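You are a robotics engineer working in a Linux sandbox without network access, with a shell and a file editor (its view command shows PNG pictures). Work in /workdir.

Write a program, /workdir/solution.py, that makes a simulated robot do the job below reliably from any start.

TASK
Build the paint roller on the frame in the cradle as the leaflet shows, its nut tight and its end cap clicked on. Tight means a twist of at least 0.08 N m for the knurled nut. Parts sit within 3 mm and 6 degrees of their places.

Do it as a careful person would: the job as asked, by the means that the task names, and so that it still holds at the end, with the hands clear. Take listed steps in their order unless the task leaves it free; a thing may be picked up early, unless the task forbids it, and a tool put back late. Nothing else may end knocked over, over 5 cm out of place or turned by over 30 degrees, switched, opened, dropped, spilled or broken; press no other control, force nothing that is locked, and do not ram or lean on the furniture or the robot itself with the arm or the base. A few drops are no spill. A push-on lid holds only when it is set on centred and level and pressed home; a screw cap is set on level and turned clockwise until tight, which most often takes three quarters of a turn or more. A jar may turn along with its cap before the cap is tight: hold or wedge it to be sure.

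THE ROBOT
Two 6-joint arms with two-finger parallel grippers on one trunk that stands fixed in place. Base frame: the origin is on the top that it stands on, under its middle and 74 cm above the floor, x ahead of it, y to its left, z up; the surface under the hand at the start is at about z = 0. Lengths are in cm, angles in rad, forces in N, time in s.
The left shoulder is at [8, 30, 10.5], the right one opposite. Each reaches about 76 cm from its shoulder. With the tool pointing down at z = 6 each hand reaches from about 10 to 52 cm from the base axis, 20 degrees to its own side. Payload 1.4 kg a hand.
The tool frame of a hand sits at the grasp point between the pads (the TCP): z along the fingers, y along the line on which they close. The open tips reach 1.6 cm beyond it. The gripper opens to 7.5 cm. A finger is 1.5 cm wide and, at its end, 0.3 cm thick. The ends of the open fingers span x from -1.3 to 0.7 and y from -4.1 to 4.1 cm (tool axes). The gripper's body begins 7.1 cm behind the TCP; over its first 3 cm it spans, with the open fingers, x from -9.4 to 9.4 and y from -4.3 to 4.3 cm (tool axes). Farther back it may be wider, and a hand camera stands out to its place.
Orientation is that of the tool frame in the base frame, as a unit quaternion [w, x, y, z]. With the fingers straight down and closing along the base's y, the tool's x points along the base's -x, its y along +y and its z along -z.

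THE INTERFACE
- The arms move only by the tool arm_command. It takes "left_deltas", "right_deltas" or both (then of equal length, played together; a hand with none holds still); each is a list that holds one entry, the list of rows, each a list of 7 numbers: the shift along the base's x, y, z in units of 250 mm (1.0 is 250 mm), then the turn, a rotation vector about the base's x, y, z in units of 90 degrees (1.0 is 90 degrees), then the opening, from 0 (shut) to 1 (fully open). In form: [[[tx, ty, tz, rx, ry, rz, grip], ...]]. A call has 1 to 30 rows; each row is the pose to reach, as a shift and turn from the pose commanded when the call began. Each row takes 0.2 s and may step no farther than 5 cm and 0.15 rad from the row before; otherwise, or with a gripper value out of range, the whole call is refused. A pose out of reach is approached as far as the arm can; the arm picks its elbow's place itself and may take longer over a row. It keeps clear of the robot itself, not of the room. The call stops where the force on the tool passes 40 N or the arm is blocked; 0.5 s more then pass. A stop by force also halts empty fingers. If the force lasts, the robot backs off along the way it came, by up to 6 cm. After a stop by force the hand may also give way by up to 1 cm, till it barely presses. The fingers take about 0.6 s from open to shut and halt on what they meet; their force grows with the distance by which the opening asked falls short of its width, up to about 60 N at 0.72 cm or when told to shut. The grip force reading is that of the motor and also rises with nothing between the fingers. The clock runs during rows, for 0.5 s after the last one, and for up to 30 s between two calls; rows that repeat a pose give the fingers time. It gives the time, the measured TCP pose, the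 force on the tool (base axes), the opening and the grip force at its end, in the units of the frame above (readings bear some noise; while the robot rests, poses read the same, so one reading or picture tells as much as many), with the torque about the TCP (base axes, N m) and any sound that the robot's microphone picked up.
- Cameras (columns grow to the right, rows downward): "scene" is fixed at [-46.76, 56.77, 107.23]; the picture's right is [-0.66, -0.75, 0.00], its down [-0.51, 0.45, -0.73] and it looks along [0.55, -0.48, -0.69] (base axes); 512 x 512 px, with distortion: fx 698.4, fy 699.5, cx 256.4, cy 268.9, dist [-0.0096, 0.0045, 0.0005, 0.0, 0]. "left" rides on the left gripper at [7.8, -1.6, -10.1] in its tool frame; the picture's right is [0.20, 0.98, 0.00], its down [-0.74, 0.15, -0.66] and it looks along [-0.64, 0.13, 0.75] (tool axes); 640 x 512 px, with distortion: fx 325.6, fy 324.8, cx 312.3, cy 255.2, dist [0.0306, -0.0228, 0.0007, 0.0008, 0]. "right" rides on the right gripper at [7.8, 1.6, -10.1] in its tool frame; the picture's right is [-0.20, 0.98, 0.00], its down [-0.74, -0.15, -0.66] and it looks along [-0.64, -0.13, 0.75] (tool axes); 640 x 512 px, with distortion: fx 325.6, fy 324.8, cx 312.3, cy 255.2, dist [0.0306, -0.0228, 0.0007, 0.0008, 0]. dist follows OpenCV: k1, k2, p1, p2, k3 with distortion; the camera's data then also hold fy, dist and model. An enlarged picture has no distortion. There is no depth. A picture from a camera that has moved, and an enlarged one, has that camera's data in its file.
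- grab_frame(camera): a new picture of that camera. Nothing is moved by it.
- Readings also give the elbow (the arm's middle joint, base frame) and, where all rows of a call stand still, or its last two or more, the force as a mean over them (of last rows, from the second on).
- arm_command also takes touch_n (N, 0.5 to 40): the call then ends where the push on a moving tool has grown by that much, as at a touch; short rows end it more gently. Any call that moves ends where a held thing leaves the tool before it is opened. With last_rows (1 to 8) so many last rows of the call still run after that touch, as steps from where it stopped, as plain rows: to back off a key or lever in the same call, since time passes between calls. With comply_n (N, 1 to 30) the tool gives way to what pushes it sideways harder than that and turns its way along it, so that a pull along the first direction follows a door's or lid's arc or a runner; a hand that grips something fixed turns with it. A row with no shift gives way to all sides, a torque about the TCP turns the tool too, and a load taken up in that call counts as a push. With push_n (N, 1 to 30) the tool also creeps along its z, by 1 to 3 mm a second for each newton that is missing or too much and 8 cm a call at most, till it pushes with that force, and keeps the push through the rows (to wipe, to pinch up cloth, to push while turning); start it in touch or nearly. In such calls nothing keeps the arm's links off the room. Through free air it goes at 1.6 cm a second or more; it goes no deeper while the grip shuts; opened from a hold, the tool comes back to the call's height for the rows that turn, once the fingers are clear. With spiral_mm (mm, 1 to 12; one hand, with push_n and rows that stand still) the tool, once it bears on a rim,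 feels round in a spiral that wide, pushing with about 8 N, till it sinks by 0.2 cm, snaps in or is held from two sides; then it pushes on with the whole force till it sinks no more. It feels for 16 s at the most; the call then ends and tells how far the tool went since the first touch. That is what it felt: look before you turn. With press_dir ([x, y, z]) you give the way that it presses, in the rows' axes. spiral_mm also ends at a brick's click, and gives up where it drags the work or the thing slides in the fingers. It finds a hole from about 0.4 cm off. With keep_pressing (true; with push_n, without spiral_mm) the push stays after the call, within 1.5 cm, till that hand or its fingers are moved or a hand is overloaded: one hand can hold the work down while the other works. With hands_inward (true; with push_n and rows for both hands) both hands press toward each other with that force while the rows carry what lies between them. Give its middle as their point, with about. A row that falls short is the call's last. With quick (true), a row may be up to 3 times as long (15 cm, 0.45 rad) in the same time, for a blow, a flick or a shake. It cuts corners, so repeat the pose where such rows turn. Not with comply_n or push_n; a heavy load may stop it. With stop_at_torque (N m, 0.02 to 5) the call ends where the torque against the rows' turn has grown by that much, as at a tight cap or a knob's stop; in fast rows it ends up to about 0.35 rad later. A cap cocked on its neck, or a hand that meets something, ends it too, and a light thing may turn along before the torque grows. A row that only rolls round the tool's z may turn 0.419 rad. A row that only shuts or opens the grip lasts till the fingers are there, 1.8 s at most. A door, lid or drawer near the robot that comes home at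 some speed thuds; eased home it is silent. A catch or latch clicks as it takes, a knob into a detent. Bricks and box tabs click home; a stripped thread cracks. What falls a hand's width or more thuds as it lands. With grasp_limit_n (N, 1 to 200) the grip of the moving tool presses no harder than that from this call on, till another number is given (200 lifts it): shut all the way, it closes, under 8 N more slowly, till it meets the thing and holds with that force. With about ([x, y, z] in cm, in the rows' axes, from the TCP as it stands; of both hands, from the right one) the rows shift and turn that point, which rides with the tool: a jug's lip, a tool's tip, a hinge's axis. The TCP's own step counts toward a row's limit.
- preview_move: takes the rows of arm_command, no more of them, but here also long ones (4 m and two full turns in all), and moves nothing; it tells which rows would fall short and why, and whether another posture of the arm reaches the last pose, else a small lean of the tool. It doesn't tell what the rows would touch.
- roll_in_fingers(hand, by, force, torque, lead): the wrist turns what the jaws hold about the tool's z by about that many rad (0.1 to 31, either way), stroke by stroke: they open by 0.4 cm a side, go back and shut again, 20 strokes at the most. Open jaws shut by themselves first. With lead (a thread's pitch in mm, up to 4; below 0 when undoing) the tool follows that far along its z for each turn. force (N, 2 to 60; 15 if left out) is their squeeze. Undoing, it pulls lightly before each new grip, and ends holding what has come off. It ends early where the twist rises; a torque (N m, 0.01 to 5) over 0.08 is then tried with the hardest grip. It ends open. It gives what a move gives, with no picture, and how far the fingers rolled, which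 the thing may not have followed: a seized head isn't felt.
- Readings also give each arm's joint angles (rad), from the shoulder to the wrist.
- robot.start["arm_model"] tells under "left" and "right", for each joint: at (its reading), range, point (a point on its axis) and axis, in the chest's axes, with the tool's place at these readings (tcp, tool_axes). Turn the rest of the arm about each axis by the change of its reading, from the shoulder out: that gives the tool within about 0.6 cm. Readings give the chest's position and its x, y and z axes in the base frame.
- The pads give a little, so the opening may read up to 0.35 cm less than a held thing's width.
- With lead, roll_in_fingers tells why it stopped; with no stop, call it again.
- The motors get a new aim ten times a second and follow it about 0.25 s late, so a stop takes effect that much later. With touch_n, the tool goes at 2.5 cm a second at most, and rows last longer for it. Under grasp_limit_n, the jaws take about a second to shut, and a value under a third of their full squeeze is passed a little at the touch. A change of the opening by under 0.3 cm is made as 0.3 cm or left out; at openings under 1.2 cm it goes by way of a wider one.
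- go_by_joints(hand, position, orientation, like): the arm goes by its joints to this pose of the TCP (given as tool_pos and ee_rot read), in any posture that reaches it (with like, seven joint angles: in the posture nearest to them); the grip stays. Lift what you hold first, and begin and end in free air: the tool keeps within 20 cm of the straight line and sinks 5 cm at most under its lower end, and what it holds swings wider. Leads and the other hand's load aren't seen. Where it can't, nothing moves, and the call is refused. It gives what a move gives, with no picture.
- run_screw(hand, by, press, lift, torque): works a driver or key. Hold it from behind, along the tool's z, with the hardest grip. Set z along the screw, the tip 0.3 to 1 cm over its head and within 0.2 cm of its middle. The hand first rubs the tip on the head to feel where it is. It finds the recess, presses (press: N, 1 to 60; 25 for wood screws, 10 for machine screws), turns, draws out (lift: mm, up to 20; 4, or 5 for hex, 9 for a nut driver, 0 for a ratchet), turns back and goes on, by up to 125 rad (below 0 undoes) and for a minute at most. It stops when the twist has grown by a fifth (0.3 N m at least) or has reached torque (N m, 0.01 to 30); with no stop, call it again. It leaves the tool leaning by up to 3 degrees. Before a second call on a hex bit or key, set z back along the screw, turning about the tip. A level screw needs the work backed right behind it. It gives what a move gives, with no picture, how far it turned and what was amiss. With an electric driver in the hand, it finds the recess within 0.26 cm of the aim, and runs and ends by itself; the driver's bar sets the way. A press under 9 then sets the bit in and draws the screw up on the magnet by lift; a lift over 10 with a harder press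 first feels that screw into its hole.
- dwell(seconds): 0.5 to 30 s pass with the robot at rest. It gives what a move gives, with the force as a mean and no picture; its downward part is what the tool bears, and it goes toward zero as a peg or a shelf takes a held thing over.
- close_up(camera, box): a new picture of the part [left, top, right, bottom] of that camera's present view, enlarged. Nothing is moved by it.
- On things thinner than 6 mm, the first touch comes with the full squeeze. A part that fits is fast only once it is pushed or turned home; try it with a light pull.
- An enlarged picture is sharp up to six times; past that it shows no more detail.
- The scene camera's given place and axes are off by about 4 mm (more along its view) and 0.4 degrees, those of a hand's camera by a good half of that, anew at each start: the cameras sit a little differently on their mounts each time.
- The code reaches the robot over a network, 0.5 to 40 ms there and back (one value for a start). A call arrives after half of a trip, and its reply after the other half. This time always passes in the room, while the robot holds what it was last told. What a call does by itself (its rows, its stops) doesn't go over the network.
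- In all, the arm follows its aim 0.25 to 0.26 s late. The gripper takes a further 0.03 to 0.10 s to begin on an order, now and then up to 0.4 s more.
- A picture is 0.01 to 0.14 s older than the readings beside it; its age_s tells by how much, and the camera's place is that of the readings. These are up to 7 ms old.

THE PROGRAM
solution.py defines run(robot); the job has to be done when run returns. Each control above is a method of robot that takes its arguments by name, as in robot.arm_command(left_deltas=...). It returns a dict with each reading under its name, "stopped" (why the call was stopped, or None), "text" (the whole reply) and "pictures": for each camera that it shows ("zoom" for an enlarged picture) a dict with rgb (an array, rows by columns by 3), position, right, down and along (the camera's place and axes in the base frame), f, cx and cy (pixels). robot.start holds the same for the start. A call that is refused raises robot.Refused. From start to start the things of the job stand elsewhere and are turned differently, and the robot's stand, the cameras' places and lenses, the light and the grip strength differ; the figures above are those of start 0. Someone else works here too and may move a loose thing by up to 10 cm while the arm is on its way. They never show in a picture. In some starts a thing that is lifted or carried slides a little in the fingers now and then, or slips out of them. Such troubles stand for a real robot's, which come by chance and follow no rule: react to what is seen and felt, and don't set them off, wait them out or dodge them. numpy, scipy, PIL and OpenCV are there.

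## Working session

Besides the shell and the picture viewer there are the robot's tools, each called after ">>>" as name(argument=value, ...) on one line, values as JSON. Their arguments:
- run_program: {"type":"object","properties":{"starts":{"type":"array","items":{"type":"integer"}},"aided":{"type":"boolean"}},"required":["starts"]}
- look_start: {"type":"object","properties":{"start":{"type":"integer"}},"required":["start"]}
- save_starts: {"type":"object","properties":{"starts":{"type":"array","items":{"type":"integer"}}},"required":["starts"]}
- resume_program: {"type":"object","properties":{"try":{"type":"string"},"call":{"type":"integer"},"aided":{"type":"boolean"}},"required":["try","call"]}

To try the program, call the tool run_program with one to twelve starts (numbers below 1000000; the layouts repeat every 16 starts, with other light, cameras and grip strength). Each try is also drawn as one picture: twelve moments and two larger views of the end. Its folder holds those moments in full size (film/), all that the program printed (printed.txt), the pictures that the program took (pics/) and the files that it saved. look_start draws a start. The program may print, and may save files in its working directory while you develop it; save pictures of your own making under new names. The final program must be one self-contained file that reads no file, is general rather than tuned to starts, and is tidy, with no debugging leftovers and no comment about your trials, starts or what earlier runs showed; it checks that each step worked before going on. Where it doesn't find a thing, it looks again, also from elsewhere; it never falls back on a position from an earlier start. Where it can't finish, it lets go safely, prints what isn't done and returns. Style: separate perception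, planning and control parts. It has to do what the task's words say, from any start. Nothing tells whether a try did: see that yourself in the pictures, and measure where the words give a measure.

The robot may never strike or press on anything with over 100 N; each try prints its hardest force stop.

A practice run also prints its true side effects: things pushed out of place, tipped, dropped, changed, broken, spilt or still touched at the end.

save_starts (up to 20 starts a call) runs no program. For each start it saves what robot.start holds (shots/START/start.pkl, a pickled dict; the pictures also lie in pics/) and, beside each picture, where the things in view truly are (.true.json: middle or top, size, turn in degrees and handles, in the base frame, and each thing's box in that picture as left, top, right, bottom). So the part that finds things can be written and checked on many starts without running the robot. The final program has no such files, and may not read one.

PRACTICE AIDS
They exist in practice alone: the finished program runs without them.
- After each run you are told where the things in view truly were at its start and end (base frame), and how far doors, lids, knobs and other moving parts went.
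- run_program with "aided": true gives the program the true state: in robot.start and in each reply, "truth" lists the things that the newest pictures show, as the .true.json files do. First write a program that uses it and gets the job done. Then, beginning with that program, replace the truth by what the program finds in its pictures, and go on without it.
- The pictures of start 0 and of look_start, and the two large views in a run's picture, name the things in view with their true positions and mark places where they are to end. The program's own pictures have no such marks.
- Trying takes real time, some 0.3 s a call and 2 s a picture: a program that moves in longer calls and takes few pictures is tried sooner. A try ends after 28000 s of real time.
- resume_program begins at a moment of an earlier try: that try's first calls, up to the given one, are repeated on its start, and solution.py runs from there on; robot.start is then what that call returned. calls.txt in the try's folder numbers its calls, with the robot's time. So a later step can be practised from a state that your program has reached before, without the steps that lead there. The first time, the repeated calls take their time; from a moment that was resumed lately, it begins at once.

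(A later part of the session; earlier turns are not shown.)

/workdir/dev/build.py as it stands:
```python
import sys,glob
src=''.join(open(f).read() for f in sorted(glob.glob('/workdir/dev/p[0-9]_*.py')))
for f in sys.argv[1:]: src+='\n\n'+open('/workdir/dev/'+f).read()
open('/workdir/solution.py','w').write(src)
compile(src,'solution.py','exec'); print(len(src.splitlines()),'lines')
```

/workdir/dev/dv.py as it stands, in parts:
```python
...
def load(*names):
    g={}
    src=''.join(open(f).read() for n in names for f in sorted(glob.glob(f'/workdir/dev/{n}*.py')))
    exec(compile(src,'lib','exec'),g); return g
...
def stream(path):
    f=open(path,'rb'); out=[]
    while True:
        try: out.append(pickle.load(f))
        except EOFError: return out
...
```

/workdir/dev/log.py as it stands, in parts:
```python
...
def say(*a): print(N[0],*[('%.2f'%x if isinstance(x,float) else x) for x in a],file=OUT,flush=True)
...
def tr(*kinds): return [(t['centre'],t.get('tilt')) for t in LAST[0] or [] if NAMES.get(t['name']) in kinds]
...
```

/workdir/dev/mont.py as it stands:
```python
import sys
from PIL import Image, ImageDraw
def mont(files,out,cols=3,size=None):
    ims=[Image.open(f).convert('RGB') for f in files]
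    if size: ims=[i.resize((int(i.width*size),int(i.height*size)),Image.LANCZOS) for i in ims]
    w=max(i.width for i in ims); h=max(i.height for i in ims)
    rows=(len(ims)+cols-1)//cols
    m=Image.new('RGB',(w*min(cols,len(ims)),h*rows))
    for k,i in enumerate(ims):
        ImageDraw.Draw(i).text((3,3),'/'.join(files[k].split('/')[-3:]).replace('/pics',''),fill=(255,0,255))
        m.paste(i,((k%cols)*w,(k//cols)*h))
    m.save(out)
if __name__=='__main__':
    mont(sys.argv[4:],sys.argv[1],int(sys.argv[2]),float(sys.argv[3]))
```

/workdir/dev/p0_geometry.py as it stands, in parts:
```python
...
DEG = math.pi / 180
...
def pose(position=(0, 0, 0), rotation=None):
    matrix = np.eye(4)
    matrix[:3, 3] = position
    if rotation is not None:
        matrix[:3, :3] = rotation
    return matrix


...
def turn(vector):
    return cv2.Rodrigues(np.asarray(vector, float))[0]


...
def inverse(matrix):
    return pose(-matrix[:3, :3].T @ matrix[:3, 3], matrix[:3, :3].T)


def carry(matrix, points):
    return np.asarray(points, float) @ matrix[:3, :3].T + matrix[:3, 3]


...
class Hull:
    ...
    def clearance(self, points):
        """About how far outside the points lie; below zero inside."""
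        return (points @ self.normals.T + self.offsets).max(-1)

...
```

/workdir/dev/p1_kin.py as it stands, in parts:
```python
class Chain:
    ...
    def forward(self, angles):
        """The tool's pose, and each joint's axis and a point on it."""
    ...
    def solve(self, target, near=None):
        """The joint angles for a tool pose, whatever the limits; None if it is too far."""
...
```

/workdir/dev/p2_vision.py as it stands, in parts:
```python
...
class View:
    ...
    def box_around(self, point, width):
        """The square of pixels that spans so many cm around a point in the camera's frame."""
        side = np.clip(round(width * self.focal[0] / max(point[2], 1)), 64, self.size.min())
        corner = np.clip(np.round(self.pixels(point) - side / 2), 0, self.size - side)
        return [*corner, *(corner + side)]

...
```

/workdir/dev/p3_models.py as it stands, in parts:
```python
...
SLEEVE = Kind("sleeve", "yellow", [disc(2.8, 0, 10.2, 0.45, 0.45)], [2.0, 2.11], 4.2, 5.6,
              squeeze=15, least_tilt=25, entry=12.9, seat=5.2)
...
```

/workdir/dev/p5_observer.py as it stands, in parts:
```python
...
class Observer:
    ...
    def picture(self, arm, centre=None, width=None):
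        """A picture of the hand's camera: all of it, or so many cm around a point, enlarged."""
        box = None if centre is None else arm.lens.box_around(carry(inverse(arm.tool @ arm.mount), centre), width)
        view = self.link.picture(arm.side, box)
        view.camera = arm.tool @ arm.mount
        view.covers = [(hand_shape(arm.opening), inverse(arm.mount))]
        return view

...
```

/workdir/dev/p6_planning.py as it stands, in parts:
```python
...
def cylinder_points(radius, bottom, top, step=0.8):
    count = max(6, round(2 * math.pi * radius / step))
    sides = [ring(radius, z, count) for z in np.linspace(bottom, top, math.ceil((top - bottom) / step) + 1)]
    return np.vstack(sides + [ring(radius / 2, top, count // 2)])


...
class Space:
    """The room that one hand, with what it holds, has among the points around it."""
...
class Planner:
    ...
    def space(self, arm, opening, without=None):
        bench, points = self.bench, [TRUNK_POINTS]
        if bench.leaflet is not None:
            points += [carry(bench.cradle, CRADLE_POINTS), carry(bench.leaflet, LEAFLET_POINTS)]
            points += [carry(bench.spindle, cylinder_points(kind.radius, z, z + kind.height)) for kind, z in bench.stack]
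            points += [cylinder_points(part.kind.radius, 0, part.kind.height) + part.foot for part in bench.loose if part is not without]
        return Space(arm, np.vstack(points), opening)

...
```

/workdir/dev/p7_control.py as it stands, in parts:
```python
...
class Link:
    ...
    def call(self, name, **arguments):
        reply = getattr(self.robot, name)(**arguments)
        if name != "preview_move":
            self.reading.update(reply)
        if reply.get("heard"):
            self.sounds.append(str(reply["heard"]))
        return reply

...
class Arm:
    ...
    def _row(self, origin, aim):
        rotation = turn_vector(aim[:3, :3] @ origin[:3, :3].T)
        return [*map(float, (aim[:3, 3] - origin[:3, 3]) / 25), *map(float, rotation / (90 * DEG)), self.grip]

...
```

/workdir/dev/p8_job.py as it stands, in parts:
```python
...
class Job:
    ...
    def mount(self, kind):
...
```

>>> run_program(starts=[0,1,2,3,4,5,6,8,9,10], aided=true)

```text
start 0: the program ran to its end; ended at 825 s after 416 calls; force stops 0; side effects: none; picture: runs/025_start0/film.png
truly, at the start (base frame, cm): spindle collar middle [19.7, 16.4, 0.5], turned 11.0 degrees; spindle collar middle [36.9, 7.0, 0.5], turned 168.0 degrees; flanged roller hub middle [41.7, -11.3, 0.9], turned -9.0 degrees; roller cage middle [9.2, 3.6, 2.4], turned -167.0 degrees; plain roller hub middle [9.5, -8.4, 0.7], turned 111.0 degrees; roller sleeve middle [26.9, 20.6, 5.1], turned -8.0 degrees; knurled nut middle [20.1, 9.8, 0.6], turned -65.0 degrees; roller end cap middle [24.4, -11.2, 0.6], turned -60.0 degrees; folded teal t-shirt middle [33.7, 42.5, 3.1], turned -89.0 degrees; folded teal t-shirt middle [34.0, 42.9, 1.0], turned -91.0 degrees; roller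 frame middle [36.2, 1.0, 9.3], turned 0.0 degrees; leaflet middle [64.0, 3.4, 13.3], turned -87.0 degrees
truly, at the end (base frame, cm): flanged roller hub middle [25.0, 1.1, 5.7], turned 38.0 degrees; roller sleeve middle [25.0, 1.1, 10.3], turned -40.0 degrees; knurled nut middle [24.9, 1.1, 14.5], turned -128.0 degrees; roller end cap middle [24.9, 1.1, 16.1], turned -18.0 degrees; folded teal t-shirt middle [33.7, 42.5, 3.1], turned -89.0 degrees; folded teal t-shirt middle [34.0, 42.9, 1.0], turned -91.0 degrees; roller frame middle [36.2, 1.0, 9.3], turned 0.0 degrees
The paint roller is built.

start 1: the program ran to its end; ended at 299 s after 208 calls; force stops 0; side effects: none; picture: runs/025_start1/film.png
truly, at the start (base frame, cm): spindle collar middle [8.2, -4.4, 0.5], turned -146.0 degrees; spindle collar middle [39.2, 12.6, 0.5], turned -161.0 degrees; flanged roller hub middle [29.8, 25.8, 0.9], turned -176.0 degrees; roller cage middle [24.9, 9.2, 2.4], turned -161.0 degrees; plain roller hub middle [31.9, 10.6, 0.7], turned 46.0 degrees; roller sleeve middle [16.4, 23.2, 5.1], turned 66.0 degrees; knurled nut middle [35.9, -13.7, 0.6], turned -34.0 degrees; roller end cap middle [10.4, 5.0, 0.6], turned 34.0 degrees; folded teal t-shirt middle [33.7, 42.5, 3.1], turned -89.0 degrees; folded teal t-shirt middle [34.0, 42.9, 1.0], turned -91.0 degrees; roller frame middle [36.2, 1.0, 9.3], turned 0.0 degrees; leaflet middle [65.1, -1.1, 13.3], turned -92.0 degrees
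truly, at the end (base frame, cm): spindle collar middle [8.2, -4.4, 0.5], turned -146.0 degrees; flanged roller hub middle [24.9, 0.9, 5.7], turned 159.0 degrees; roller cage middle [24.8, 0.9, 9.0], turned 166.0 degrees; plain roller hub middle [24.8, 0.8, 12.1], turned -6.0 degrees; roller sleeve middle [16.4, 23.2, 5.1], turned 66.0 degrees; knurled nut middle [35.9, -13.7, 0.6], turned -34.0 degrees; roller end cap middle [10.4, 5.0, 0.6], turned 34.0 degrees; folded teal t-shirt middle [33.7, 42.5, 3.1], turned -89.0 degrees; folded teal t-shirt middle [34.0, 42.9, 1.0], turned -91.0 degrees; roller frame middle [36.0, 0.9, 9.3], turned 0.0 degrees
collar: the arm fell short
Stopped: row 1 steps farther than a row can; nothing moved.
Not done: collar, nut, sleeve, end cap

start 2: the program ran to its end; ended at 78 s after 49 calls; force stops 0; side effects: roller collar is still touched; picture: runs/025_start2/film.png
truly, at the start (base frame, cm): spindle collar middle [19.5, -6.2, 0.5], turned -13.0 degrees; spindle collar middle [15.6, 21.5, 0.5], turned -89.0 degrees; flanged roller hub middle [37.1, -12.5, 0.9], turned -171.0 degrees; roller cage middle [31.8, 10.2, 2.4], turned -46.0 degrees; plain roller hub middle [28.6, -7.3, 0.7], turned 63.0 degrees; roller sleeve middle [12.0, -5.7, 5.1], turned -65.0 degrees; knurled nut middle [9.8, -16.7, 0.6], turned 90.0 degrees; roller end cap middle [40.1, -25.9, 0.6], turned 158.0 degrees; folded teal t-shirt middle [28.7, 42.5, 3.1], turned -89.0 degrees; folded teal t-shirt middle [29.0, 42.9, 1.0], turned -91.0 degrees; leaflet middle [57.2, 5.7, 13.3], turned -99.0 degrees; roller frame middle [31.2, 1.0, 9.3], turned 0.0 degrees
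truly, at the end (base frame, cm): spindle collar middle [19.4, -6.2, 2.4], turned -13.0 degrees; flanged roller hub middle [37.1, -12.5, 0.9], turned -171.0 degrees; roller cage middle [31.8, 10.2, 2.4], turned -46.0 degrees; plain roller hub middle [28.6, -7.3, 0.7], turned 63.0 degrees; roller sleeve middle [12.0, -5.7, 5.1], turned -65.0 degrees; knurled nut middle [9.8, -16.7, 0.6], turned 90.0 degrees; roller end cap middle [40.1, -25.9, 0.6], turned 158.0 degrees; roller frame middle [31.2, 1.0, 9.3], turned 0.0 degrees; leaflet middle [57.2, 5.7, 13.3], turned -99.0 degrees
collar: there is no free way
Stopped: there is no free way.
Stopped: there is no free way.
Not done: collar, flanged hub, cage, plain hub, collar, nut, sleeve, end cap

start 3: the program ran to its end; ended at 911 s after 489 calls; force stops 0; side effects: none; picture: runs/025_start3/film.png
truly, at the start (base frame, cm): spindle collar middle [17.2, -17.7, 0.5], turned -145.0 degrees; spindle collar middle [35.8, -27.3, 0.5], turned 156.0 degrees; flanged roller hub middle [34.6, 12.5, 0.9], turned 170.0 degrees; roller cage middle [26.7, 10.8, 2.4], turned 108.0 degrees; plain roller hub middle [13.4, -7.9, 0.7], turned 57.0 degrees; roller sleeve middle [14.6, 11.2, 5.1], turned -55.0 degrees; knurled nut middle [43.1, -6.7, 0.6], turned -145.0 degrees; roller end cap middle [33.0, -17.1, 0.6], turned -171.0 degrees; folded teal t-shirt middle [33.7, 42.5, 3.1], turned -89.0 degrees; folded teal t-shirt middle [34.0, 42.9, 1.0], turned -91.0 degrees; roller frame middle [36.2, 1.0, 9.3], turned 0.0 degrees; leaflet middle [61.8, -4.5, 13.3], turned -85.0 degrees
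truly, at the end (base frame, cm): flanged roller hub middle [25.0, 0.9, 5.7], turned 101.0 degrees; roller sleeve middle [25.0, 0.9, 10.3], turned -67.0 degrees; knurled nut middle [25.0, 0.9, 14.5], turned -80.0 degrees; roller end cap middle [25.0, 0.9, 16.1], turned -138.0 degrees; folded teal t-shirt middle [33.7, 42.5, 3.1], turned -89.0 degrees; folded teal t-shirt middle [34.0, 42.9, 1.0], turned -91.0 degrees; roller frame middle [36.2, 1.0, 9.3], turned 0.0 degrees
cage: it has been moved
sleeve: the arm was stopped on its way
The paint roller is built.

start 4: the program did not end by itself; ended at 36 s after 28 calls; force stops 0; side effects: none; picture: runs/025_start4/film.png
truly, at the start (base frame, cm): spindle collar middle [23.9, 19.8, 0.5], turned -67.0 degrees; spindle collar middle [31.4, -29.5, 0.5], turned 174.0 degrees; flanged roller hub middle [21.5, 8.5, 0.9], turned -33.0 degrees; roller cage middle [44.7, 14.8, 2.4], turned 128.0 degrees; plain roller hub middle [14.6, 2.0, 0.7], turned 83.0 degrees; roller sleeve middle [30.3, 10.9, 5.1], turned 38.0 degrees; knurled nut middle [24.9, -15.8, 0.6], turned 168.0 degrees; roller end cap middle [19.5, -28.0, 0.6], turned -55.0 degrees; folded teal t-shirt middle [33.7, 42.5, 3.1], turned -89.0 degrees; folded teal t-shirt middle [34.0, 42.9, 1.0], turned -91.0 degrees; roller frame middle [36.2, 1.0, 9.3], turned 0.0 degrees; leaflet middle [63.6, -11.7, 13.3], turned -95.0 degrees
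truly, at the end (base frame, cm): spindle collar middle [23.9, 19.8, 0.5], turned -67.0 degrees; spindle collar middle [31.4, -29.5, 0.5], turned 174.0 degrees; flanged roller hub middle [21.5, 8.5, 0.9], turned -33.0 degrees; roller cage middle [44.7, 14.8, 2.4], turned 128.0 degrees; plain roller hub middle [14.6, 2.0, 0.7], turned 83.0 degrees; roller sleeve middle [30.3, 10.9, 5.1], turned 38.0 degrees; knurled nut middle [24.9, -15.8, 0.6], turned 168.0 degrees; roller end cap middle [19.5, -28.0, 0.6], turned -55.0 degrees; folded teal t-shirt middle [33.7, 42.5, 3.1], turned -89.0 degrees; folded teal t-shirt middle [34.0, 42.9, 1.0], turned -91.0 degrees; roller frame middle [36.2, 1.0, 9.3], turned 0.0 degrees; leaflet middle [63.6, -11.7, 13.3], turned -95.0 degrees

start 5: the program ran to its end; ended at 1326 s after 693 calls; force stops 0; side effects: none; picture: runs/025_start5/film.png
truly, at the start (base frame, cm): spindle collar middle [35.6, 21.5, 0.5], turned 178.0 degrees; spindle collar middle [25.4, -14.9, 0.5], turned 24.0 degrees; flanged roller hub middle [14.3, 5.1, 0.9], turned 94.0 degrees; roller cage middle [38.0, -8.1, 2.4], turned -126.0 degrees; plain roller hub middle [41.8, 8.6, 0.7], turned 79.0 degrees; roller sleeve middle [23.4, 25.0, 5.1], turned -125.0 degrees; knurled nut middle [23.1, 15.0, 0.6], turned -136.0 degrees; roller end cap middle [41.1, -23.6, 0.6], turned -142.0 degrees; folded teal t-shirt middle [33.7, 42.5, 3.1], turned -89.0 degrees; folded teal t-shirt middle [34.0, 42.9, 1.0], turned -91.0 degrees; roller frame middle [36.2, 1.0, 9.3], turned 0.0 degrees; leaflet middle [64.3, 2.0, 13.3], turned -95.0 degrees
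truly, at the end (base frame, cm): spindle collar middle [24.9, 1.0, 13.3], turned 43.0 degrees; flanged roller hub middle [25.0, 1.1, 5.7], turned 109.0 degrees; roller cage middle [25.0, 1.1, 9.0], turned -79.0 degrees; plain roller hub middle [24.9, 1.1, 12.1], turned 17.0 degrees; roller sleeve middle [18.7, 29.5, 2.8], turned -150.0 degrees; knurled nut middle [24.9, 1.1, 14.5], turned -144.0 degrees; roller end cap middle [41.1, -23.6, 0.6], turned -142.0 degrees; folded teal t-shirt middle [33.7, 42.5, 3.1], turned -89.0 degrees; folded teal t-shirt middle [34.0, 42.9, 1.0], turned -91.0 degrees; roller frame middle [36.2, 1.0, 9.3], turned 0.0 degrees
sleeve: it is not where it seemed to be
sleeve: it is not where it seemed to be
sleeve: it has been moved
sleeve: it is not where it seemed to be
sleeve: it has been moved
sleeve: it has been moved
sleeve: it is not where it seemed to be
sleeve: it has been moved
Stopped: the sleeve would not go on.
Not done: sleeve, end cap

start 6: the program ran to its end; ended at 1007 s after 585 calls; force stops 0; side effects: none; picture: runs/025_start6/film.png
truly, at the start (base frame, cm): spindle collar middle [45.5, 18.4, 0.5], turned 112.0 degrees; spindle collar middle [35.2, -8.8, 0.5], turned -16.0 degrees; flanged roller hub middle [32.1, 15.5, 0.9], turned -28.0 degrees; roller cage middle [25.6, 26.0, 2.4], turned 91.0 degrees; plain roller hub middle [28.1, -20.6, 0.7], turned -114.0 degrees; roller sleeve middle [16.6, 23.8, 5.1], turned -37.0 degrees; knurled nut middle [41.8, -8.9, 0.6], turned -172.0 degrees; roller end cap middle [14.9, 5.2, 0.6], turned -66.0 degrees; folded teal t-shirt middle [33.7, 42.5, 3.1], turned -89.0 degrees; folded teal t-shirt middle [34.0, 42.9, 1.0], turned -91.0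 degrees; roller frame middle [36.2, 1.0, 9.3], turned 0.0 degrees; leaflet middle [64.1, -4.1, 13.3], turned -85.0 degrees
truly, at the end (base frame, cm): flanged roller hub middle [24.8, 1.0, 5.7], turned -68.0 degrees; roller sleeve middle [24.8, 1.0, 10.3], turned -104.0 degrees; roller end cap middle [24.7, 0.9, 16.1], turned -23.0 degrees; folded teal t-shirt middle [33.7, 42.5, 3.1], turned -89.0 degrees; folded teal t-shirt middle [34.0, 42.9, 1.0], turned -91.0 degrees; roller frame middle [36.0, 1.0, 9.3], turned 0.0 degrees
nut: it has been moved
The paint roller is built.

start 8: the program ran to its end; ended at 818 s after 434 calls; force stops 0; side effects: none; picture: runs/025_start8/film.png
truly, at the start (base frame, cm): spindle collar middle [27.4, -13.8, 0.5], turned 172.0 degrees; spindle collar middle [17.3, 2.8, 0.5], turned -174.0 degrees; flanged roller hub middle [28.7, 13.3, 0.9], turned -68.0 degrees; roller cage middle [20.4, -11.8, 2.4], turned -100.0 degrees; plain roller hub middle [45.6, 10.2, 0.7], turned -165.0 degrees; roller sleeve middle [41.5, 23.3, 5.1], turned -80.0 degrees; knurled nut middle [13.4, -12.0, 0.6], turned 11.0 degrees; roller end cap middle [29.2, -30.0, 0.6], turned 99.0 degrees; folded teal t-shirt middle [33.7, 42.5, 3.1], turned -89.0 degrees; folded teal t-shirt middle [34.0, 42.9, 1.0], turned -91.0 degrees; roller frame middle [36.2, 1.0, 9.3], turned 0.0 degrees; leaflet middle [62.0, -2.4, 13.3], turned -94.0 degrees
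truly, at the end (base frame, cm): flanged roller hub middle [24.9, 1.1, 5.7], turned -104.0 degrees; roller sleeve middle [24.9, 1.1, 10.3], turned -127.0 degrees; knurled nut middle [24.8, 1.3, 14.5], turned 10.0 degrees; roller end cap middle [24.8, 1.3, 16.1], turned 160.0 degrees; folded teal t-shirt middle [33.7, 42.5, 3.1], turned -89.0 degrees; folded teal t-shirt middle [34.0, 42.9, 1.0], turned -91.0 degrees; roller frame middle [36.1, 1.0, 9.3], turned -1.0 degrees
collar: it does not sit in its place
The paint roller is built.

start 9: the program ran to its end; ended at 1001 s after 566 calls; force stops 0; side effects: none; picture: runs/025_start9/film.png
truly, at the start (base frame, cm): spindle collar middle [18.4, -1.5, 0.5], turned -121.0 degrees; spindle collar middle [39.4, -7.1, 0.5], turned 90.0 degrees; flanged roller hub middle [36.4, 18.2, 0.9], turned 93.0 degrees; roller cage middle [15.4, 9.5, 2.4], turned -89.0 degrees; plain roller hub middle [24.6, 15.1, 0.7], turned 35.0 degrees; roller sleeve middle [27.9, 25.7, 5.1], turned 65.0 degrees; knurled nut middle [36.7, -15.9, 0.6], turned 46.0 degrees; roller end cap middle [9.0, -5.5, 0.6], turned -175.0 degrees; folded teal t-shirt middle [33.7, 42.5, 3.1], turned -89.0 degrees; folded teal t-shirt middle [34.0, 42.9, 1.0], turned -91.0 degrees; roller frame middle [36.2, 1.0, 9.3], turned 0.0 degrees; leaflet middle [63.8, 1.1, 13.3], turned -89.0 degrees
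truly, at the end (base frame, cm): flanged roller hub middle [24.9, 1.1, 5.7], turned 59.0 degrees; roller sleeve middle [25.0, 1.1, 10.3], turned 19.0 degrees; roller end cap middle [24.8, 1.3, 16.1], turned -102.0 degrees; folded teal t-shirt middle [33.7, 42.5, 3.1], turned -89.0 degrees; folded teal t-shirt middle [34.0, 42.9, 1.0], turned -91.0 degrees; roller frame middle [36.1, 1.0, 9.3], turned 0.0 degrees
collar: there is no free way
collar: it would not go over the spindle
end cap: the fingers missed it
The paint roller is built.

start 10: the program ran to its end; ended at 799 s after 399 calls; force stops 0; side effects: none; picture: runs/025_start10/film.png
truly, at the start (base frame, cm): spindle collar middle [47.6, 18.1, 0.5], turned -155.0 degrees; spindle collar middle [36.7, -10.8, 0.5], turned 10.0 degrees; flanged roller hub middle [32.8, 14.3, 0.9], turned -68.0 degrees; roller cage middle [20.8, 14.2, 2.4], turned 108.0 degrees; plain roller hub middle [25.2, -19.9, 0.7], turned 33.0 degrees; roller sleeve middle [11.6, 8.5, 5.1], turned 107.0 degrees; knurled nut middle [39.2, -6.2, 0.6], turned -10.0 degrees; roller end cap middle [13.1, -1.2, 0.6], turned -151.0 degrees; folded teal t-shirt middle [33.7, 42.5, 3.1], turned -89.0 degrees; folded teal t-shirt middle [34.0, 42.9, 1.0], turned -91.0 degrees; roller frame middle [36.2, 1.0, 9.3], turned 0.0 degrees; leaflet middle [61.7, -0.1, 13.3], turned -88.0 degrees
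truly, at the end (base frame, cm): flanged roller hub middle [24.9, 1.0, 5.7], turned -92.0 degrees; roller sleeve middle [24.9, 1.1, 10.3], turned 124.0 degrees; knurled nut middle [24.8, 1.1, 14.5], turned 45.0 degrees; roller end cap middle [24.7, 1.1, 16.1], turned 177.0 degrees; folded teal t-shirt middle [33.7, 42.5, 3.1], turned -89.0 degrees; folded teal t-shirt middle [34.0, 42.9, 1.0], turned -91.0 degrees; roller frame middle [36.0, 1.0, 9.3], turned 0.0 degrees
collar: it has been moved
The paint roller is built.
```

```bash
cd /workdir
for s in 4 2; do echo "#### $s"; cat runs/025_start$s/printed.txt | tail -5; grep -v "   fit" runs/025_start$s/out.txt | tail -14 | cut -c1-220; done; echo "#### 1"; grep -v "   fit" runs/025_start1/out.txt | grep -A40 "===== collar" | tail -45 | cut -c1-220; grep -h END runs/025_start*/out.txt
```

```text
#### 4
4  go left [21.66 26.05 20.78] miss 0.41 margin 8.52
6  go right [ 21.92 -26.03  20.99] miss 0.09 margin 9.01
8  go right [ 16.08 -14.08  21.06] miss 0.15 margin 11.99
10  go right [22.09 -7.03 22.02] miss 0.10 margin 13.26
12  go right [ 34.07 -11.82  20.08] miss 0.21 margin 13.79
14  go right [ 23.76 -35.97  20.84] miss 0.29 margin 8.91
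16  go right [ 22.08 -25.85  21.  ] miss 0.17 margin 8.91
18  go left [22.29 25.97 21.34] miss 0.45 margin 9.55
20  go left [16.19 14.12 20.73] miss 0.35 margin 13.13
22  go left [22.02  6.86 22.26] miss 0.30 margin 12.35
24  go left [33.88 11.96 19.97] miss 0.20 margin 13.96
26  go left [23.99 35.93 20.76] miss 0.25 margin 9.58
#### 2
collar: there is no free way
Stopped: there is no free way.
Stopped: there is no free way.
Not done: collar, flanged hub, cage, plain hub, collar, nut, sleeve, end cap
47 !! set_down there is no free way
47 !! recover there is no free way
47 !! mount there is no free way
47 !! build there is no free way
47 recover 1.70 [19.97 -5.95  3.86]
47   rel collar [ 6.16 -3.8   2.19] F [-0.7  1.2 -1. ] [([19.4, -6.3, 2.2], 0), ([15.6, 21.5, 0.5], 0)]
48   SHORT ['left hand out of reach, approached as far as the arm can: row 1 (row 1: the arm would meet the other arm; short by 0.8 cm and 0.0 rad)']
48 SETDOWN
49  grasp left True aside -180 tilt 14
49 !! go there is no free way
49 !! set_down there is no free way
49 !! recover there is no free way
49 !! clear_hands there is no free way
49 END cpu 25
#### 1
92   foot flanged hub [29.11 26.98  0.22] F 2.10
94   foot flanged hub [29.2  26.87  0.11] F 0.60
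96   foot flanged hub [29.15 26.9   0.07] F 0.30
--
193 ===== collar cpu 61
193 SAVED collar
194  go left [21.94 26.17 20.77] miss 0.29 margin 10.22
196   PREVIEW right hand would fall short: row 1, 2 (row 1: the arm would meet the robot's body; short by 1.8 cm and 0.035 rad; no cle
196  grasp right False aside -7 tilt 21
197   PREVIEW right hand would fall short: row 1, 2 (row 1: the arm would meet the robot's body; short by 1.7 cm and 0.035 rad; no cle
197  grasp right False aside -7 tilt 26
198   PREVIEW right hand would fall short: row 1, 2 (row 1: the arm would meet the robot's body; short by 1.5 cm and 0.035 rad; no cle
198  grasp right False aside -7 tilt 31
199  grasp left True aside -173 tilt 14
199 fetch collar [ 7.73 -3.28] [([8.2, -4.4, 0.5], 0), ([24.9, 1.0, 4.4], 1)]
201   SHORT ['left hand out of reach, approached as far as the arm can: row 17 (row 17: the arm would meet the other arm; short by 1.8 cm and 0.035 rad)']
202   SHORT ['left hand out of reach, approached as far as the arm can: row 1 (row 1: the arm would meet the other arm; short by 0.7 cm and 0.0 rad)']
203   SHORT ['left hand out of reach, approached as far as the arm can: row 1 (row 1: the arm would meet the other arm; short by 0.7 cm and 0.017 rad)']
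203 !! go the arm fell short
203 !! fetch the arm fell short
203 recover 3.72 [15.73  1.05 11.31]
204   SHORT ['left hand out of reach, approached as far as the arm can: row 1 (row 1: the arm would meet the other arm; short by 0.7 cm and 0.0 rad)']
205   SHORT ['left hand out of reach, approached as far as the arm can: row 1 (row 1: the arm would meet the other arm; short by 0.8 cm and 0.017 rad)']
205 !!! Traceback (most recent call last):
  File "solution.py", line 1581, in g
    try: r=f(self,*a,**k)
           ~^^^^^^^^^^^^^
  File "solution.py", line 1074, in call
    reply = getattr(self.robot, name)(**arguments)
           ~~~~~~~~~~~~^^
Refused: row 1 steps farther than a row can; nothing moved

205 !!! Traceback (most recent call last):
  File "solution.py", line 1581, in g
    try: r=f(self,*a,**k)
           ~^^^^^^^^^^^^^
  File "solution.py", line 1293, in go
    if arm.follow(path):
       ~~~~~~~~~~^^^^^^
  File "solution.py", line 1171, in follow
    stopped = self.link.call("arm_command", **{f"{self.side}_deltas": [rows]}, **options)["stopped"]
416 END cpu 108
207 END cpu 71
399 END cpu 107
49 END cpu 25
489 END cpu 107
693 END cpu 187
585 END cpu 131
434 END cpu 105
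566 END cpu 159
```

```bash
cd /workdir && grep -v "   fit" runs/025_start5/out.txt | grep -A28 "===== sleeve" | cut -c1-240; echo "### 3"; grep -v "   fit" runs/025_start3/out.txt | grep -A22 "===== sleeve" | cut -c1-240
```

```text
368 ===== sleeve cpu 90
368 SAVED sleeve
370  go left [22.2  26.03 21.04] miss 0.20 margin 10.90
372   PREVIEW left hand would fall short: row 2 (row 2: the arm would meet the robot's body; short by 3.4 cm and 0.0 rad; no clear pos
372  grasp left False aside -0 tilt 25
373   PREVIEW left hand would fall short: row 2 (row 2: the arm would meet the robot's body; short by 3.7 cm and 0.0 rad; no clear pos
373  grasp left False aside -8 tilt 25
374   PREVIEW left hand would fall short: row 2 (row 2: the arm would meet the robot's body; short by 1.7 cm and 0.0 rad; no clear pos
374  grasp left False aside 8 tilt 25
375   PREVIEW left hand would fall short: row 2 (row 2: the arm would meet the robot's body; short by 3.0 cm and 0.0 rad; no clear pos
375  grasp left False aside -15 tilt 25
376  grasp left True aside 15 tilt 25
376 fetch sleeve [22.94 24.7 ] [([18.7, 29.5, 2.8], 90)]
378  go left [22.51 24.78 13.79] miss 0.23 margin 24.70
380   foot sleeve None F 1.20
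380 !! fetch it is not where it seemed to be
380 recover 7.50 [22.49 24.71 13.86]
382  go left [22.12 25.79 21.01] miss 0.24 margin 10.89
383   missing ['sleeve'] end(40.6,-23.7)
385  go left [15.99 13.82 20.93] miss 0.19 margin 12.86
386   missing ['sleeve'] end(40.6,-23.7)
387  go left [22.17  7.2  22.02] miss 0.27 margin 13.74
388   missing ['sleeve'] end(40.6,-23.7)
389  go left [33.78 11.91 20.07] miss 0.24 margin 14.20
390   missing ['sleeve'] end(40.6,-23.7)
391  go left [23.99 35.66 21.  ] miss 0.34 margin 10.90
392   missing ['sleeve'] end(40.6,-23.7)
393  go left [35.81 22.05 19.84] miss 0.25 margin 18.50
394   missing ['sleeve'] end(40.6,-23.6)
### 3
370 ===== sleeve cpu 79
370 SAVED sleeve
371  go right [ 21.93 -25.95  20.85] miss 0.17 margin 9.15
373  grasp left True aside 0 tilt 25
373 fetch sleeve [15.85 11.16] [([14.6, 11.2, 5.1], 0)]
375  go left [15.77 11.23 13.85] miss 0.16 margin 27.56
377   foot sleeve [15.38 10.91  0.02] F 1.20
380   foot sleeve [15.38 10.7   0.08] F 0.70
382   foot sleeve [15.38 10.67  0.06] F 1.30
385 fetched left 5.49 [ 2.44 -0.04  5.36] [-0.43  0.01 -0.9 ]
385 SAVED thread
386   STOP stopped in row 7 (left hand): the held thing left the tool; the commanded pose is now the 
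386 !! go the arm was stopped on its way
386 !! thread the arm was stopped on its way
386 recover 3.75 [16.13  9.87 19.03]
386  release F [-0.4  1.4 -1.1] M -0.01
389  go left [21.8  26.11 20.76] miss 0.33 margin 8.22
390   missing ['sleeve'] end(33.7,-17.2)
392  go left [16.05 13.77 21.32] miss 0.40 margin 10.60
393   missing ['sleeve'] end(33.7,-17.2)
394  go left [21.89  7.14 22.04] miss 0.18 margin 12.35
395   missing ['sleeve'] end(33.7,-17.2)
396  go left [33.89 11.79 20.15] miss 0.28 margin 12.64
```

```bash
cd /workdir && grep -v "   fit" runs/025_start3/out.txt | grep -A60 "===== sleeve" | tail -37 | cut -c1-200; echo; echo "### 5"; grep -n "fetch \|SURVEY" runs/025_start5/out.txt | cut -c1-230 | head -9; python3 - <<'E'
import sys; sys.path.insert(0,'/workdir/dev')
from dv import *
last=None
for i,(n,k,r) in enumerate(stream('/workdir/runs/025_start5/calls.pkl')):
    if r.get('pictures') is None and r.get('truth'):
        t=[(t['centre'],t['tilt']) for t in r['truth'] if 'sleeve' in t['name']]
        if t and t!=last: print(i+1,n,t); last=t
E
ls runs/025_start5 runs/025_start4; tail -5 runs/025_start4/calls.txt | cut -c1-200
```

```text
398  go left [24.15 35.87 20.83] miss 0.26 margin 9.35
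399   missing ['sleeve'] end(33.7,-17.2)
400  go left [35.7  21.96 19.77] miss 0.38 margin 16.99
401   missing ['sleeve'] end(33.7,-17.2)
402  go left [36.11 21.82 20.1 ] miss 0.24 margin 12.82
403   missing ['sleeve'] end(33.7,-17.2)
404  go left [25.73 13.98 20.9 ] miss 0.29 margin 14.56
405   missing ['sleeve'] end(33.7,-17.2)
406  go left [22.34 25.93 21.1 ] miss 0.36 margin 7.96
408  go right [ 15.7  -14.02  20.8 ] miss 0.36 margin 12.77
410  grasp left True aside 23 tilt 25
410 fetch sleeve [15.94  9.28] [([15.1, 9.6, 5.1], 0)]
411  go right [ 21.97 -25.88  21.06] miss 0.13 margin 9.37
413  go left [15.44  9.46 14.01] miss 0.34 margin 26.21
415   foot sleeve [15.96  9.11  0.23] F 0.70
418   foot sleeve [15.79  9.    0.24] F 0.30
420   foot sleeve [15.78  9.01  0.23] F 0.60
423 fetched left 5.49 [ 2.26 -0.06  5.35] [-0.42  0.01 -0.91]
423 SAVED thread
424  go left [25.54  1.37 24.98] miss 0.06 margin 9.15
426   spindle [-0.08  0.27 16.4 ]
429   rel sleeve [-0.45  0.08 13.1 ] F [ 1.5 -2.4  0.5] [([24.8, 1.5, 17.9], 1)]
431   rel sleeve [-0.1  -0.01 13.61] F [ 1.7 -1.8  1.7] [([24.9, 1.3, 18.4], 2)]
434   rel sleeve [-0.16  0.02 12.33] F [ 1.4 -2.2  1.9] [([24.9, 1.3, 17.1], 2)]
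434 THREADED
434   rel sleeve [-0.16  0.02 12.33] F [ 1.4 -2.2  1.9] [([24.9, 1.3, 17.1], 2)]
435   rel sleeve [-0.07 -0.11  9.79] F [ 1.5 -1.7  1.5] [([24.9, 1.3, 17.1], 2)]
436   rel sleeve [-0.06  0.01  7.29] F [0.  0.4 1.3] [([24.9, 1.3, 17.1], 2)]
437   STOP stopped in row 5 (left hand): the force on the tool changed by as much as was asked; the c
437   rel sleeve [ 0.07 -0.09  5.83] F [-1.5  2.1  1. ] [([24.9, 1.3, 17.1], 2)]
438   STOP stopped in row 2 (left hand): the force on the tool changed by as much as was asked; the c
438   rel sleeve [ 0.29 -0.04  5.83] F [-1.7  1.6 -0.4] [([24.9, 1.3, 17.1], 2)]
439   STOP stopped in row 2 (left hand): the force on the tool changed by as much as was asked; the c
439   rel sleeve [ 0.31 -0.1   5.84] F [-0.3  0.   4.3] [([24.9, 1.3, 17.1], 2)]
440   STOP stopped in row 2 (left hand): the force on the tool changed by as much as was asked; the c
440   rel sleeve [ 0.35 -0.01  5.8 ] F [-2.7  2.4  2.3] [([24.9, 1.3, 17.1], 2)]
441   STOP stopped in row 2 (left hand): the force on the tool changed by as much as was asked; the c

### 5
33:28 SURVEY [24.53  0.71] 0.77 [54.03  0.83] col(35.0,21.2) pla(41.3,8.5) cag(37.7,-8.3) col(25.1,-15.3) nut(22.6,14.7) end(40.7,-23.8) fla(13.7,4.8) sle(22.9,24.7)
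39:31 fetch collar [35.15 21.24] [([35.6, 21.5, 0.5], 0), ([25.4, -14.9, 0.5], 0)]
113:92 fetch flanged hub [13.7   4.87] [([14.3, 5.1, 0.9], 0)]
155:123 fetch cage [37.64 -8.38] [([38.0, -8.1, 2.4], 0)]
198:155 fetch plain hub [41.29  8.42] [([41.8, 8.6, 0.7], 0)]
239:186 fetch collar [ 25.09 -15.26] [([25.0, 1.0, 4.4], 0), ([25.4, -14.9, 0.5], 0)]
285:220 fetch nut [22.67 14.68] [([23.1, 15.0, 0.6], 0)]
381:376 fetch sleeve [22.94 24.7 ] [([18.7, 29.5, 2.8], 90)]
387:380 !! fetch it is not where it seemed to be
1 close_up [([23.4, 25.0, 5.1], 0)]
33 arm_command [([18.7, 29.5, 2.8], 90)]
runs/025_start4:
calls.pkl
calls.txt
film
film.png
out.txt
pics
printed.txt
solution.py
views.pkl

runs/025_start5:
calls.pkl
calls.txt
film
film.png
out.txt
pics
printed.txt
solution.py
state_104.pkl
state_120.pkl
state_135.pkl
state_152.pkl
state_167.pkl
state_182.pkl
state_199.pkl
state_216.pkl
state_232.pkl
state_246.pkl
state_28.pkl
state_368.pkl
state_46.pkl
state_89.pkl
views.pkl
24 32.0 s arm_command
25 32.1 s grab_frame
26 35.9 s arm_command
27 35.9 s grab_frame
28 36.3 s close_up
```

```bash
cd /workdir && for s in 0 1 2 3 4 5 6 8 9 10; do echo $s $(stat -c %y runs/025_start$s/solution.py | cut -c12-19) $(stat -c %y runs/025_start$s/out.txt | cut -c12-19) $(stat -c %y runs/025_start$s/film.png | cut -c12-19); done; tail -12 runs/025_start4/out.txt; free -m; nproc; sed -n 30,48p runs/025_start5/out.txt | cut -c1-200; ls runs/025_start5/pics | head -30 | tr '\n' ' '
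```

```text
0 18:40:33 19:08:44 00:00:00
1 18:40:42 18:47:16 00:00:00
2 18:40:33 18:42:29 00:00:00
3 18:40:41 19:10:55 00:00:00
4 18:40:33 18:41:19 00:00:00
5 18:40:47 19:15:28 00:00:00
6 18:40:49 19:20:50 00:00:00
8 18:40:33 19:07:30 00:00:00
9 18:40:40 19:15:07 00:00:00
10 18:40:41 19:05:24 00:00:00
27    fit cradle 0.90 [-0.01  0.01  0.24] [ 0.08 -0.03 -0.04]
28    fit cradle 0.76 [0.   0.02 0.21] [ 0.08 -0.03 -0.03]
28    fit cradle 0.85 [3.37 1.53 3.41] [ 4.56 -2.62 -5.29]
28    fit cradle 0.88 [-0.69  0.71  0.11] [0.95 0.56 0.26]
28    fit cradle 0.84 [-0.42  0.24  0.05] [ 0.21 -0.05 -0.78]
28    fit cradle 0.93 [-0.04 -0.04 -0.43] [-0.49 -0.32 -0.24]
28    fit cradle 0.97 [-0.25 -0.34 -0.65] [-0.79  0.66 -0.13]
28    fit cradle 0.74 [-0.03 -0.07  0.59] [ 0.61 -3.29 -3.33]
28    fit cradle 0.81 [-0.23 -0.82  0.32] [-0.99  0.05 -0.06]
28    fit cradle 0.73 [-0.1  -0.04 -0.02] [-0.1   0.19  0.19]
28    fit cradle 0.81 [ 0.13  0.26 -0.17] [ 0.48 -0.17  0.06]
28    fit cradle 0.73 [-0.37  0.27 -0.59] [ 0.73  0.44 -0.23]
               total        used        free      shared  buff/cache   available
Mem:            3984         369        3618          13         220        3615
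Swap:              0           0           0
2
28    fit cradle 0.75 [-0.12  0.    0.09] [-0.21  0.15  0.2 ]
28    fit cradle 0.80 [-0.01  0.16 -0.17] [ 0.44  0.04 -0.19]
28    fit cradle 0.86 [-0.15  0.35 -0.61] [ 0.78  0.29 -0.03]
28 SURVEY [24.53  0.71] 0.77 [54.03  0.83] col(35.0,21.2) pla(41.3,8.5) cag(37.7,-8.3) col(25.1,-15.3) nut(22.6,14.7) end(40.7,-23.8) fla(13.7,4.8) sle(22.9,24.7)
28 ===== collar cpu 10
28 SAVED collar
29  go left [22.18 25.99 20.86] miss 0.23 margin 10.42
30    fit cradle 0.76 [-0.01 -0.02  0.03] [-0.04  0.09  0.04]
31  grasp left True aside 30 tilt 16
31 fetch collar [35.15 21.24] [([35.6, 21.5, 0.5], 0), ([25.4, -14.9, 0.5], 0)]
34  go left [35.22 21.15  4.61] miss 0.29 margin 44.55
36    fit collar 0.85 [-0.1  -0.02 -0.07] [ 0.37  0.25 -0.  ]
36    fit collar 0.85 [-0.1  -0.02 -0.07] [ 0.37  0.25 -0.  ]
36   foot collar [34.86 21.03 -0.07] F -0.20
39    fit collar 0.80 [-0.03 -0.18  0.01] [ 0.44  0.13 -0.  ]
39    fit collar 0.80 [-0.03 -0.18  0.01] [ 0.43  0.14 -0.  ]
39   foot collar [34.84 20.85 -0.07] F 0.40
41    fit collar 0.76 [-0.04  0.02  0.  ] [ 0.4   0.21 -0.  ]
41    fit collar 0.76 [-0.05  0.02  0.01] [ 0.39  0.22 -0.  ]
000_left.json 000_left.png 000_right.json 000_right.png 000_scene.json 000_scene.png 001_zoom.json 001_zoom.png 002_left.json 002_left.png 003_right.json 003_right.png 008_right.json 008_right.png 011_right.json 011_right.png 013_right.json 013_right.png 015_right.json 015_right.png 018_right.json 018_right.png 022_left.json 022_left.png 025_left.json 025_left.png 027_left.json 027_left.png 029_left.json 029_left.png 
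```

```bash
cd /workdir && python3 - <<'E'
import sys; sys.path.insert(0,'/workdir/dev')
from dv import *
for i,(n,k,r) in enumerate(stream('/workdir/runs/025_start5/calls.pkl')[:36]):
    t=[(t['centre'],t['tilt']) for t in r.get('truth',[]) if 'sleeve' in t['name']]
    if i>24: print(i+1,n,t,r.get('t'),r.get('left_tool_pos'),r.get('left_ft_force'),r.get('heard'),len(k.get('left_deltas',[[]])[0]))
E
ls runs/025_start5/film; grep -n "3[0-5] " runs/025_start5/calls.txt | head -6; ls runs/025_start5/pics | sed -n 30,44p | tr '\n' ' '
```

```text
26 arm_command [([23.4, 25.0, 5.1], 0)] 34.6 [23.95, 35.64, 20.89] [0.6, -1.1, 1.1] None 15
27 grab_frame [([23.4, 25.0, 5.1], 0)] None None None None 0
28 close_up [([23.4, 25.0, 5.1], 0)] None None None None 0
29 arm_command [([23.4, 25.0, 5.1], 0)] 44.1 [22.85, 26.21, 20.75] [-0.5, 0.8, -1.2] None 9
30 close_up [([23.4, 25.0, 5.1], 0)] None None None None 0
31 preview_move [([23.4, 25.0, 5.1], 0)] None None None None 2
32 arm_command [([23.4, 25.0, 5.1], 0)] 46.1 [22.84, 26.15, 20.73] [0.7, -0.1, -0.7] None 3
33 arm_command [([18.7, 29.5, 2.8], 90)] 50.1 [35.25, 21.78, 4.81] [-0.1, -0.5, 0.4] None 17
34 arm_command [([18.7, 29.5, 2.8], 90)] 50.8 [35.98, 21.56, 4.66] [-2.5, 1.0, -0.2] None 1
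35 grab_frame [([18.7, 29.5, 2.8], 90)] None None None None 0
36 close_up [([18.7, 29.5, 2.8], 90)] None None None None 0
00_0s.png
01_44s.png
02_99s.png
03_142s.png
04_198s.png
05_283s.png
06_446s.png
07_628s.png
08_790s.png
09_927s.png
10_1148s.png
11_1326s.png
30:30 44.1 s close_up
31:31 44.8 s preview_move
32:32 46.1 s arm_command
33:33 50.1 s arm_command
34:34 50.8 s arm_command
35:35 50.9 s grab_frame
029_left.png 032_left.json 032_left.png 033_zoom.json 033_zoom.png 036_zoom.json 036_zoom.png 042_left.json 042_left.png 043_zoom.json 043_zoom.png 047_zoom.json 047_zoom.png 049_zoom.json 049_zoom.png 
```

```bash
cd /workdir && cat > dev/m8.py <<'E'
# replay one arm_command's rows against the hand model: RUN call x y r h
import sys; sys.path.insert(0,'/workdir/dev')
from dv import *
L=load('p0','p1','p2','p3','p4','p5','p6','p7','p8'); globals().update(L)
run=glob.glob(f'/workdir/runs/{sys.argv[1]}*')[0]; n=int(sys.argv[2]); x,y,r,h=map(float,sys.argv[3:7])
C=stream(run+'/calls.pkl'); st=pickle.load(open(sorted(glob.glob(run+'/state_*.pkl'))[0],'rb'))
j=Job(type('R',(),dict(start=st['start'])))
for name,k,rep in C[:n-1]:
    if name!='preview_move': j.link.reading.update(rep)
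k=C[n-1][1]; side='left' if 'left_deltas' in k else 'right'; arm=j.arms[side=='right']; O=arm.read
P=cylinder_points(r,0,h,0.3)+[x,y,0]; S=Space(arm,P,arm.opening)
for row in k[side+'_deltas'][0]:
    T=pose(O[:3,3]+25*np.array(row[:3]),turn(np.array(row[3:6])*90*DEG)@O[:3,:3]); q=carry(inverse(T),P); c=[s.clearance(q).min() for s in S.solids]
    a=arm.chain.solve(T); _,ax,pt=arm.chain.forward(a)
    print(T[:3,3].round(1),'cam',carry(T,arm.mount[:3,3]).round(1),'c %.1f'%min(c),np.argmin(c),(a/DEG).round(0),pt[2].round(0),pt[3].round(0),pt[4].round(0))
E
python3 dev/m8.py 025_start5 33 23.4 25 2.8 10.2; python3 dev/mont.py /tmp/a.png 3 1 runs/025_start5/pics/033_zoom.png runs/025_start5/film/01_44s.png runs/025_start5/film/02_99s.png
```

```text
[23.2 26.3 20.3] cam [13.7 32.5 26.2] c 6.6 0 [ 21. -32. 111.  77.  91. -31.] [-5. 34. 33.] [16. 26. 44.] [22. 24. 39.]
[23.6 26.1 19.9] cam [14.  32.  25.9] c 6.2 0 [ 21. -31. 111.  76.  92. -29.] [-5. 34. 33.] [17. 26. 43.] [23. 24. 38.]
[24.2 25.9 19.5] cam [14.4 31.4 25.5] c 5.6 0 [ 20. -30. 111.  74.  92. -27.] [-4. 34. 33.] [18. 26. 43.] [24. 23. 38.]
[24.9 25.6 18.9] cam [14.9 30.7 25. ] c 4.9 0 [ 20. -28. 112.  73.  92. -24.] [-4. 34. 34.] [19. 25. 43.] [25. 23. 37.]
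[25.8 25.2 18.2] cam [15.5 29.7 24.3] c 4.2 0 [ 20. -25. 112.  71.  92. -20.] [-3. 33. 34.] [20. 25. 42.] [26. 23. 37.]
[26.9 24.8 17.2] cam [16.4 28.5 23.4] c 3.7 0 [ 19. -23. 112.  68.  93. -15.] [-2. 33. 35.] [21. 25. 41.] [28. 23. 36.]
[28.1 24.3 15.9] cam [17.4 27.1 22.3] c 2.9 0 [ 19. -19. 113.  65.  93. -10.] [-0. 32. 35.] [23. 24. 40.] [29. 22. 34.]
[29.3 23.8 14.5] cam [18.5 25.7 21.1] c 3.7 0 [ 18. -16. 114.  62.  94.  -4.] [ 1. 32. 36.] [25. 24. 39.] [31. 22. 33.]
[30.5 23.4 13. ] cam [19.7 24.2 19.7] c 4.5 0 [ 17. -12. 114.  59.  94.   1.] [ 3. 31. 36.] [27. 24. 37.] [33. 22. 31.]
[31.7 23.  11.4] cam [20.9 22.8 18.3] c 4.6 10 [ 17.  -9. 115.  56.  95.   7.] [ 4. 31. 37.] [28. 23. 36.] [34. 21. 30.]
[32.7 22.7  9.9] cam [22.  21.6 16.9] c 3.5 10 [ 16.  -5. 115.  53.  95.  12.] [ 6. 30. 37.] [30. 23. 34.] [35. 21. 28.]
[33.5 22.5  8.5] cam [23.1 20.5 15.6] c 2.6 10 [ 16.  -3. 116.  50.  95.  17.] [ 7. 30. 37.] [31. 23. 33.] [36. 21. 27.]
[34.1 22.3  7.2] cam [24.  19.7 14.5] c 1.9 10 [ 16.  -0. 116.  48.  96.  21.] [ 8. 29. 37.] [32. 23. 32.] [37. 21. 26.]
[34.6 22.2  6.3] cam [24.7 19.1 13.6] c 1.9 10 [ 15.   2. 117.  46.  96.  24.] [ 9. 29. 37.] [32. 23. 31.] [38. 21. 25.]
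[35.  22.1  5.5] cam [25.2 18.6 12.9] c 2.4 10 [ 15.   3. 117.  45.  96.  26.] [ 9. 29. 37.] [33. 23. 30.] [38. 21. 24.]
[35.3 22.   4.9] cam [25.6 18.2 12.4] c 2.8 10 [ 15.   4. 117.  44.  96.  28.] [10. 29. 37.] [33. 23. 29.] [39. 21. 23.]
[35.5 22.   4.4] cam [26.  18.  11.9] c 3.2 10 [ 15.   5. 117.  43.  96.  29.] [10. 29. 37.] [33. 23. 29.] [39. 21. 23.]
```

View /tmp/a.png

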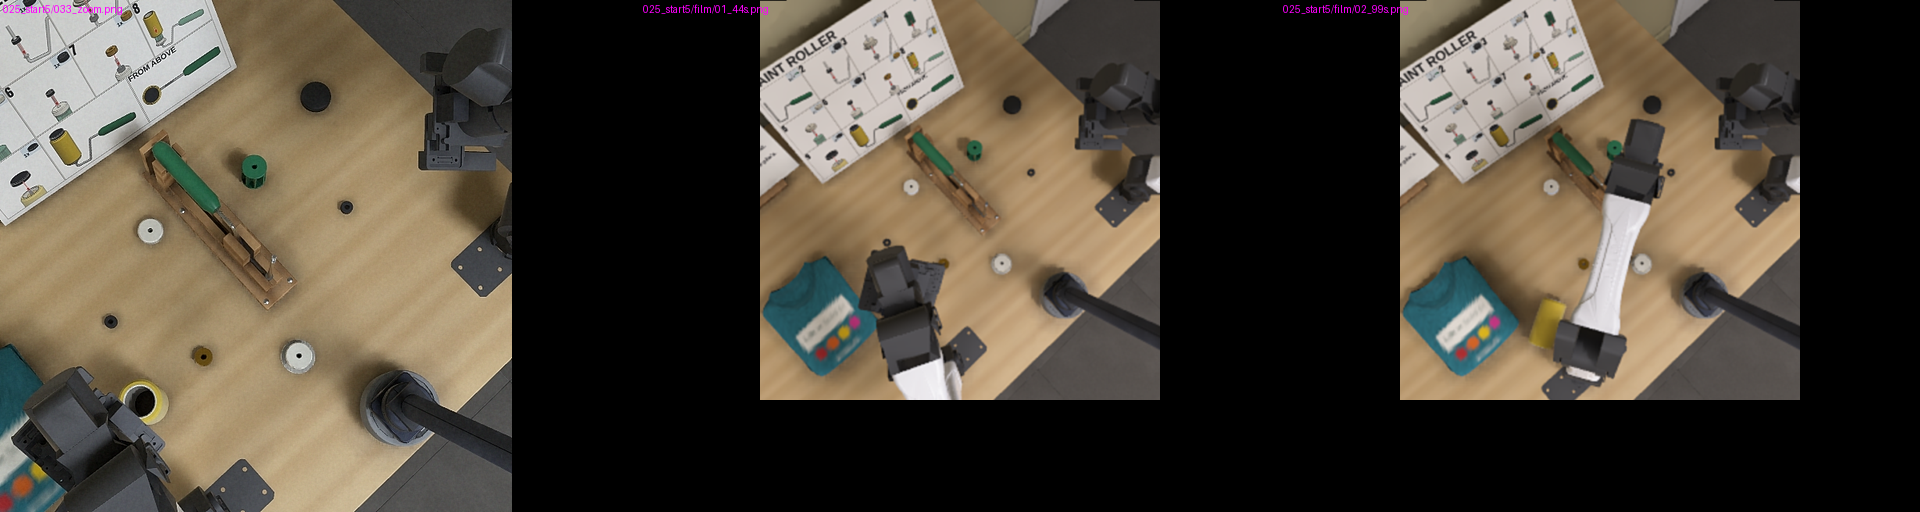

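```bash
cd /workdir && cat > dev/r.py <<'E'
def run(robot):
    j=load(robot,'/workdir/runs/025_start5/state_28.pkl'); arm=j.arms[0]; j.arm=arm
    f=open('/workdir/runs/025_start5/calls.pkl','rb'); C=[pickle.load(f) for _ in range(33)]
    rows=C[32][1]['left_deltas'][0]; O=arm.read; lens=j.observer.scene_lens
    arm.grip=rows[0][6]
    T=[pose(O[:3,3]+25*np.array(r[:3]),turn(np.array(r[3:6])*90*DEG)@O[:3,:3]) for r in rows]
    for a,b in ((0,5),(5,7),(7,9),(9,11),(11,12),(12,13),(13,14),(14,17)):
        r=j.link.call('arm_command',left_deltas=[[arm._row(arm.read,t) for t in T[a:b]]])
        v=j.link.picture('scene',lens.box_around(carry(inverse(lens.camera),(26,22,9)),25))
        say(b,r['left_tool_pos'],tr(SLEEVE),'cam',carry(arm.tool,arm.mount[:3,3]),'c',j.planner.space(arm,arm.opening).clearance(arm.tool))
E
python3 dev/build.py log.py r.py
```

```text
1661 lines
```

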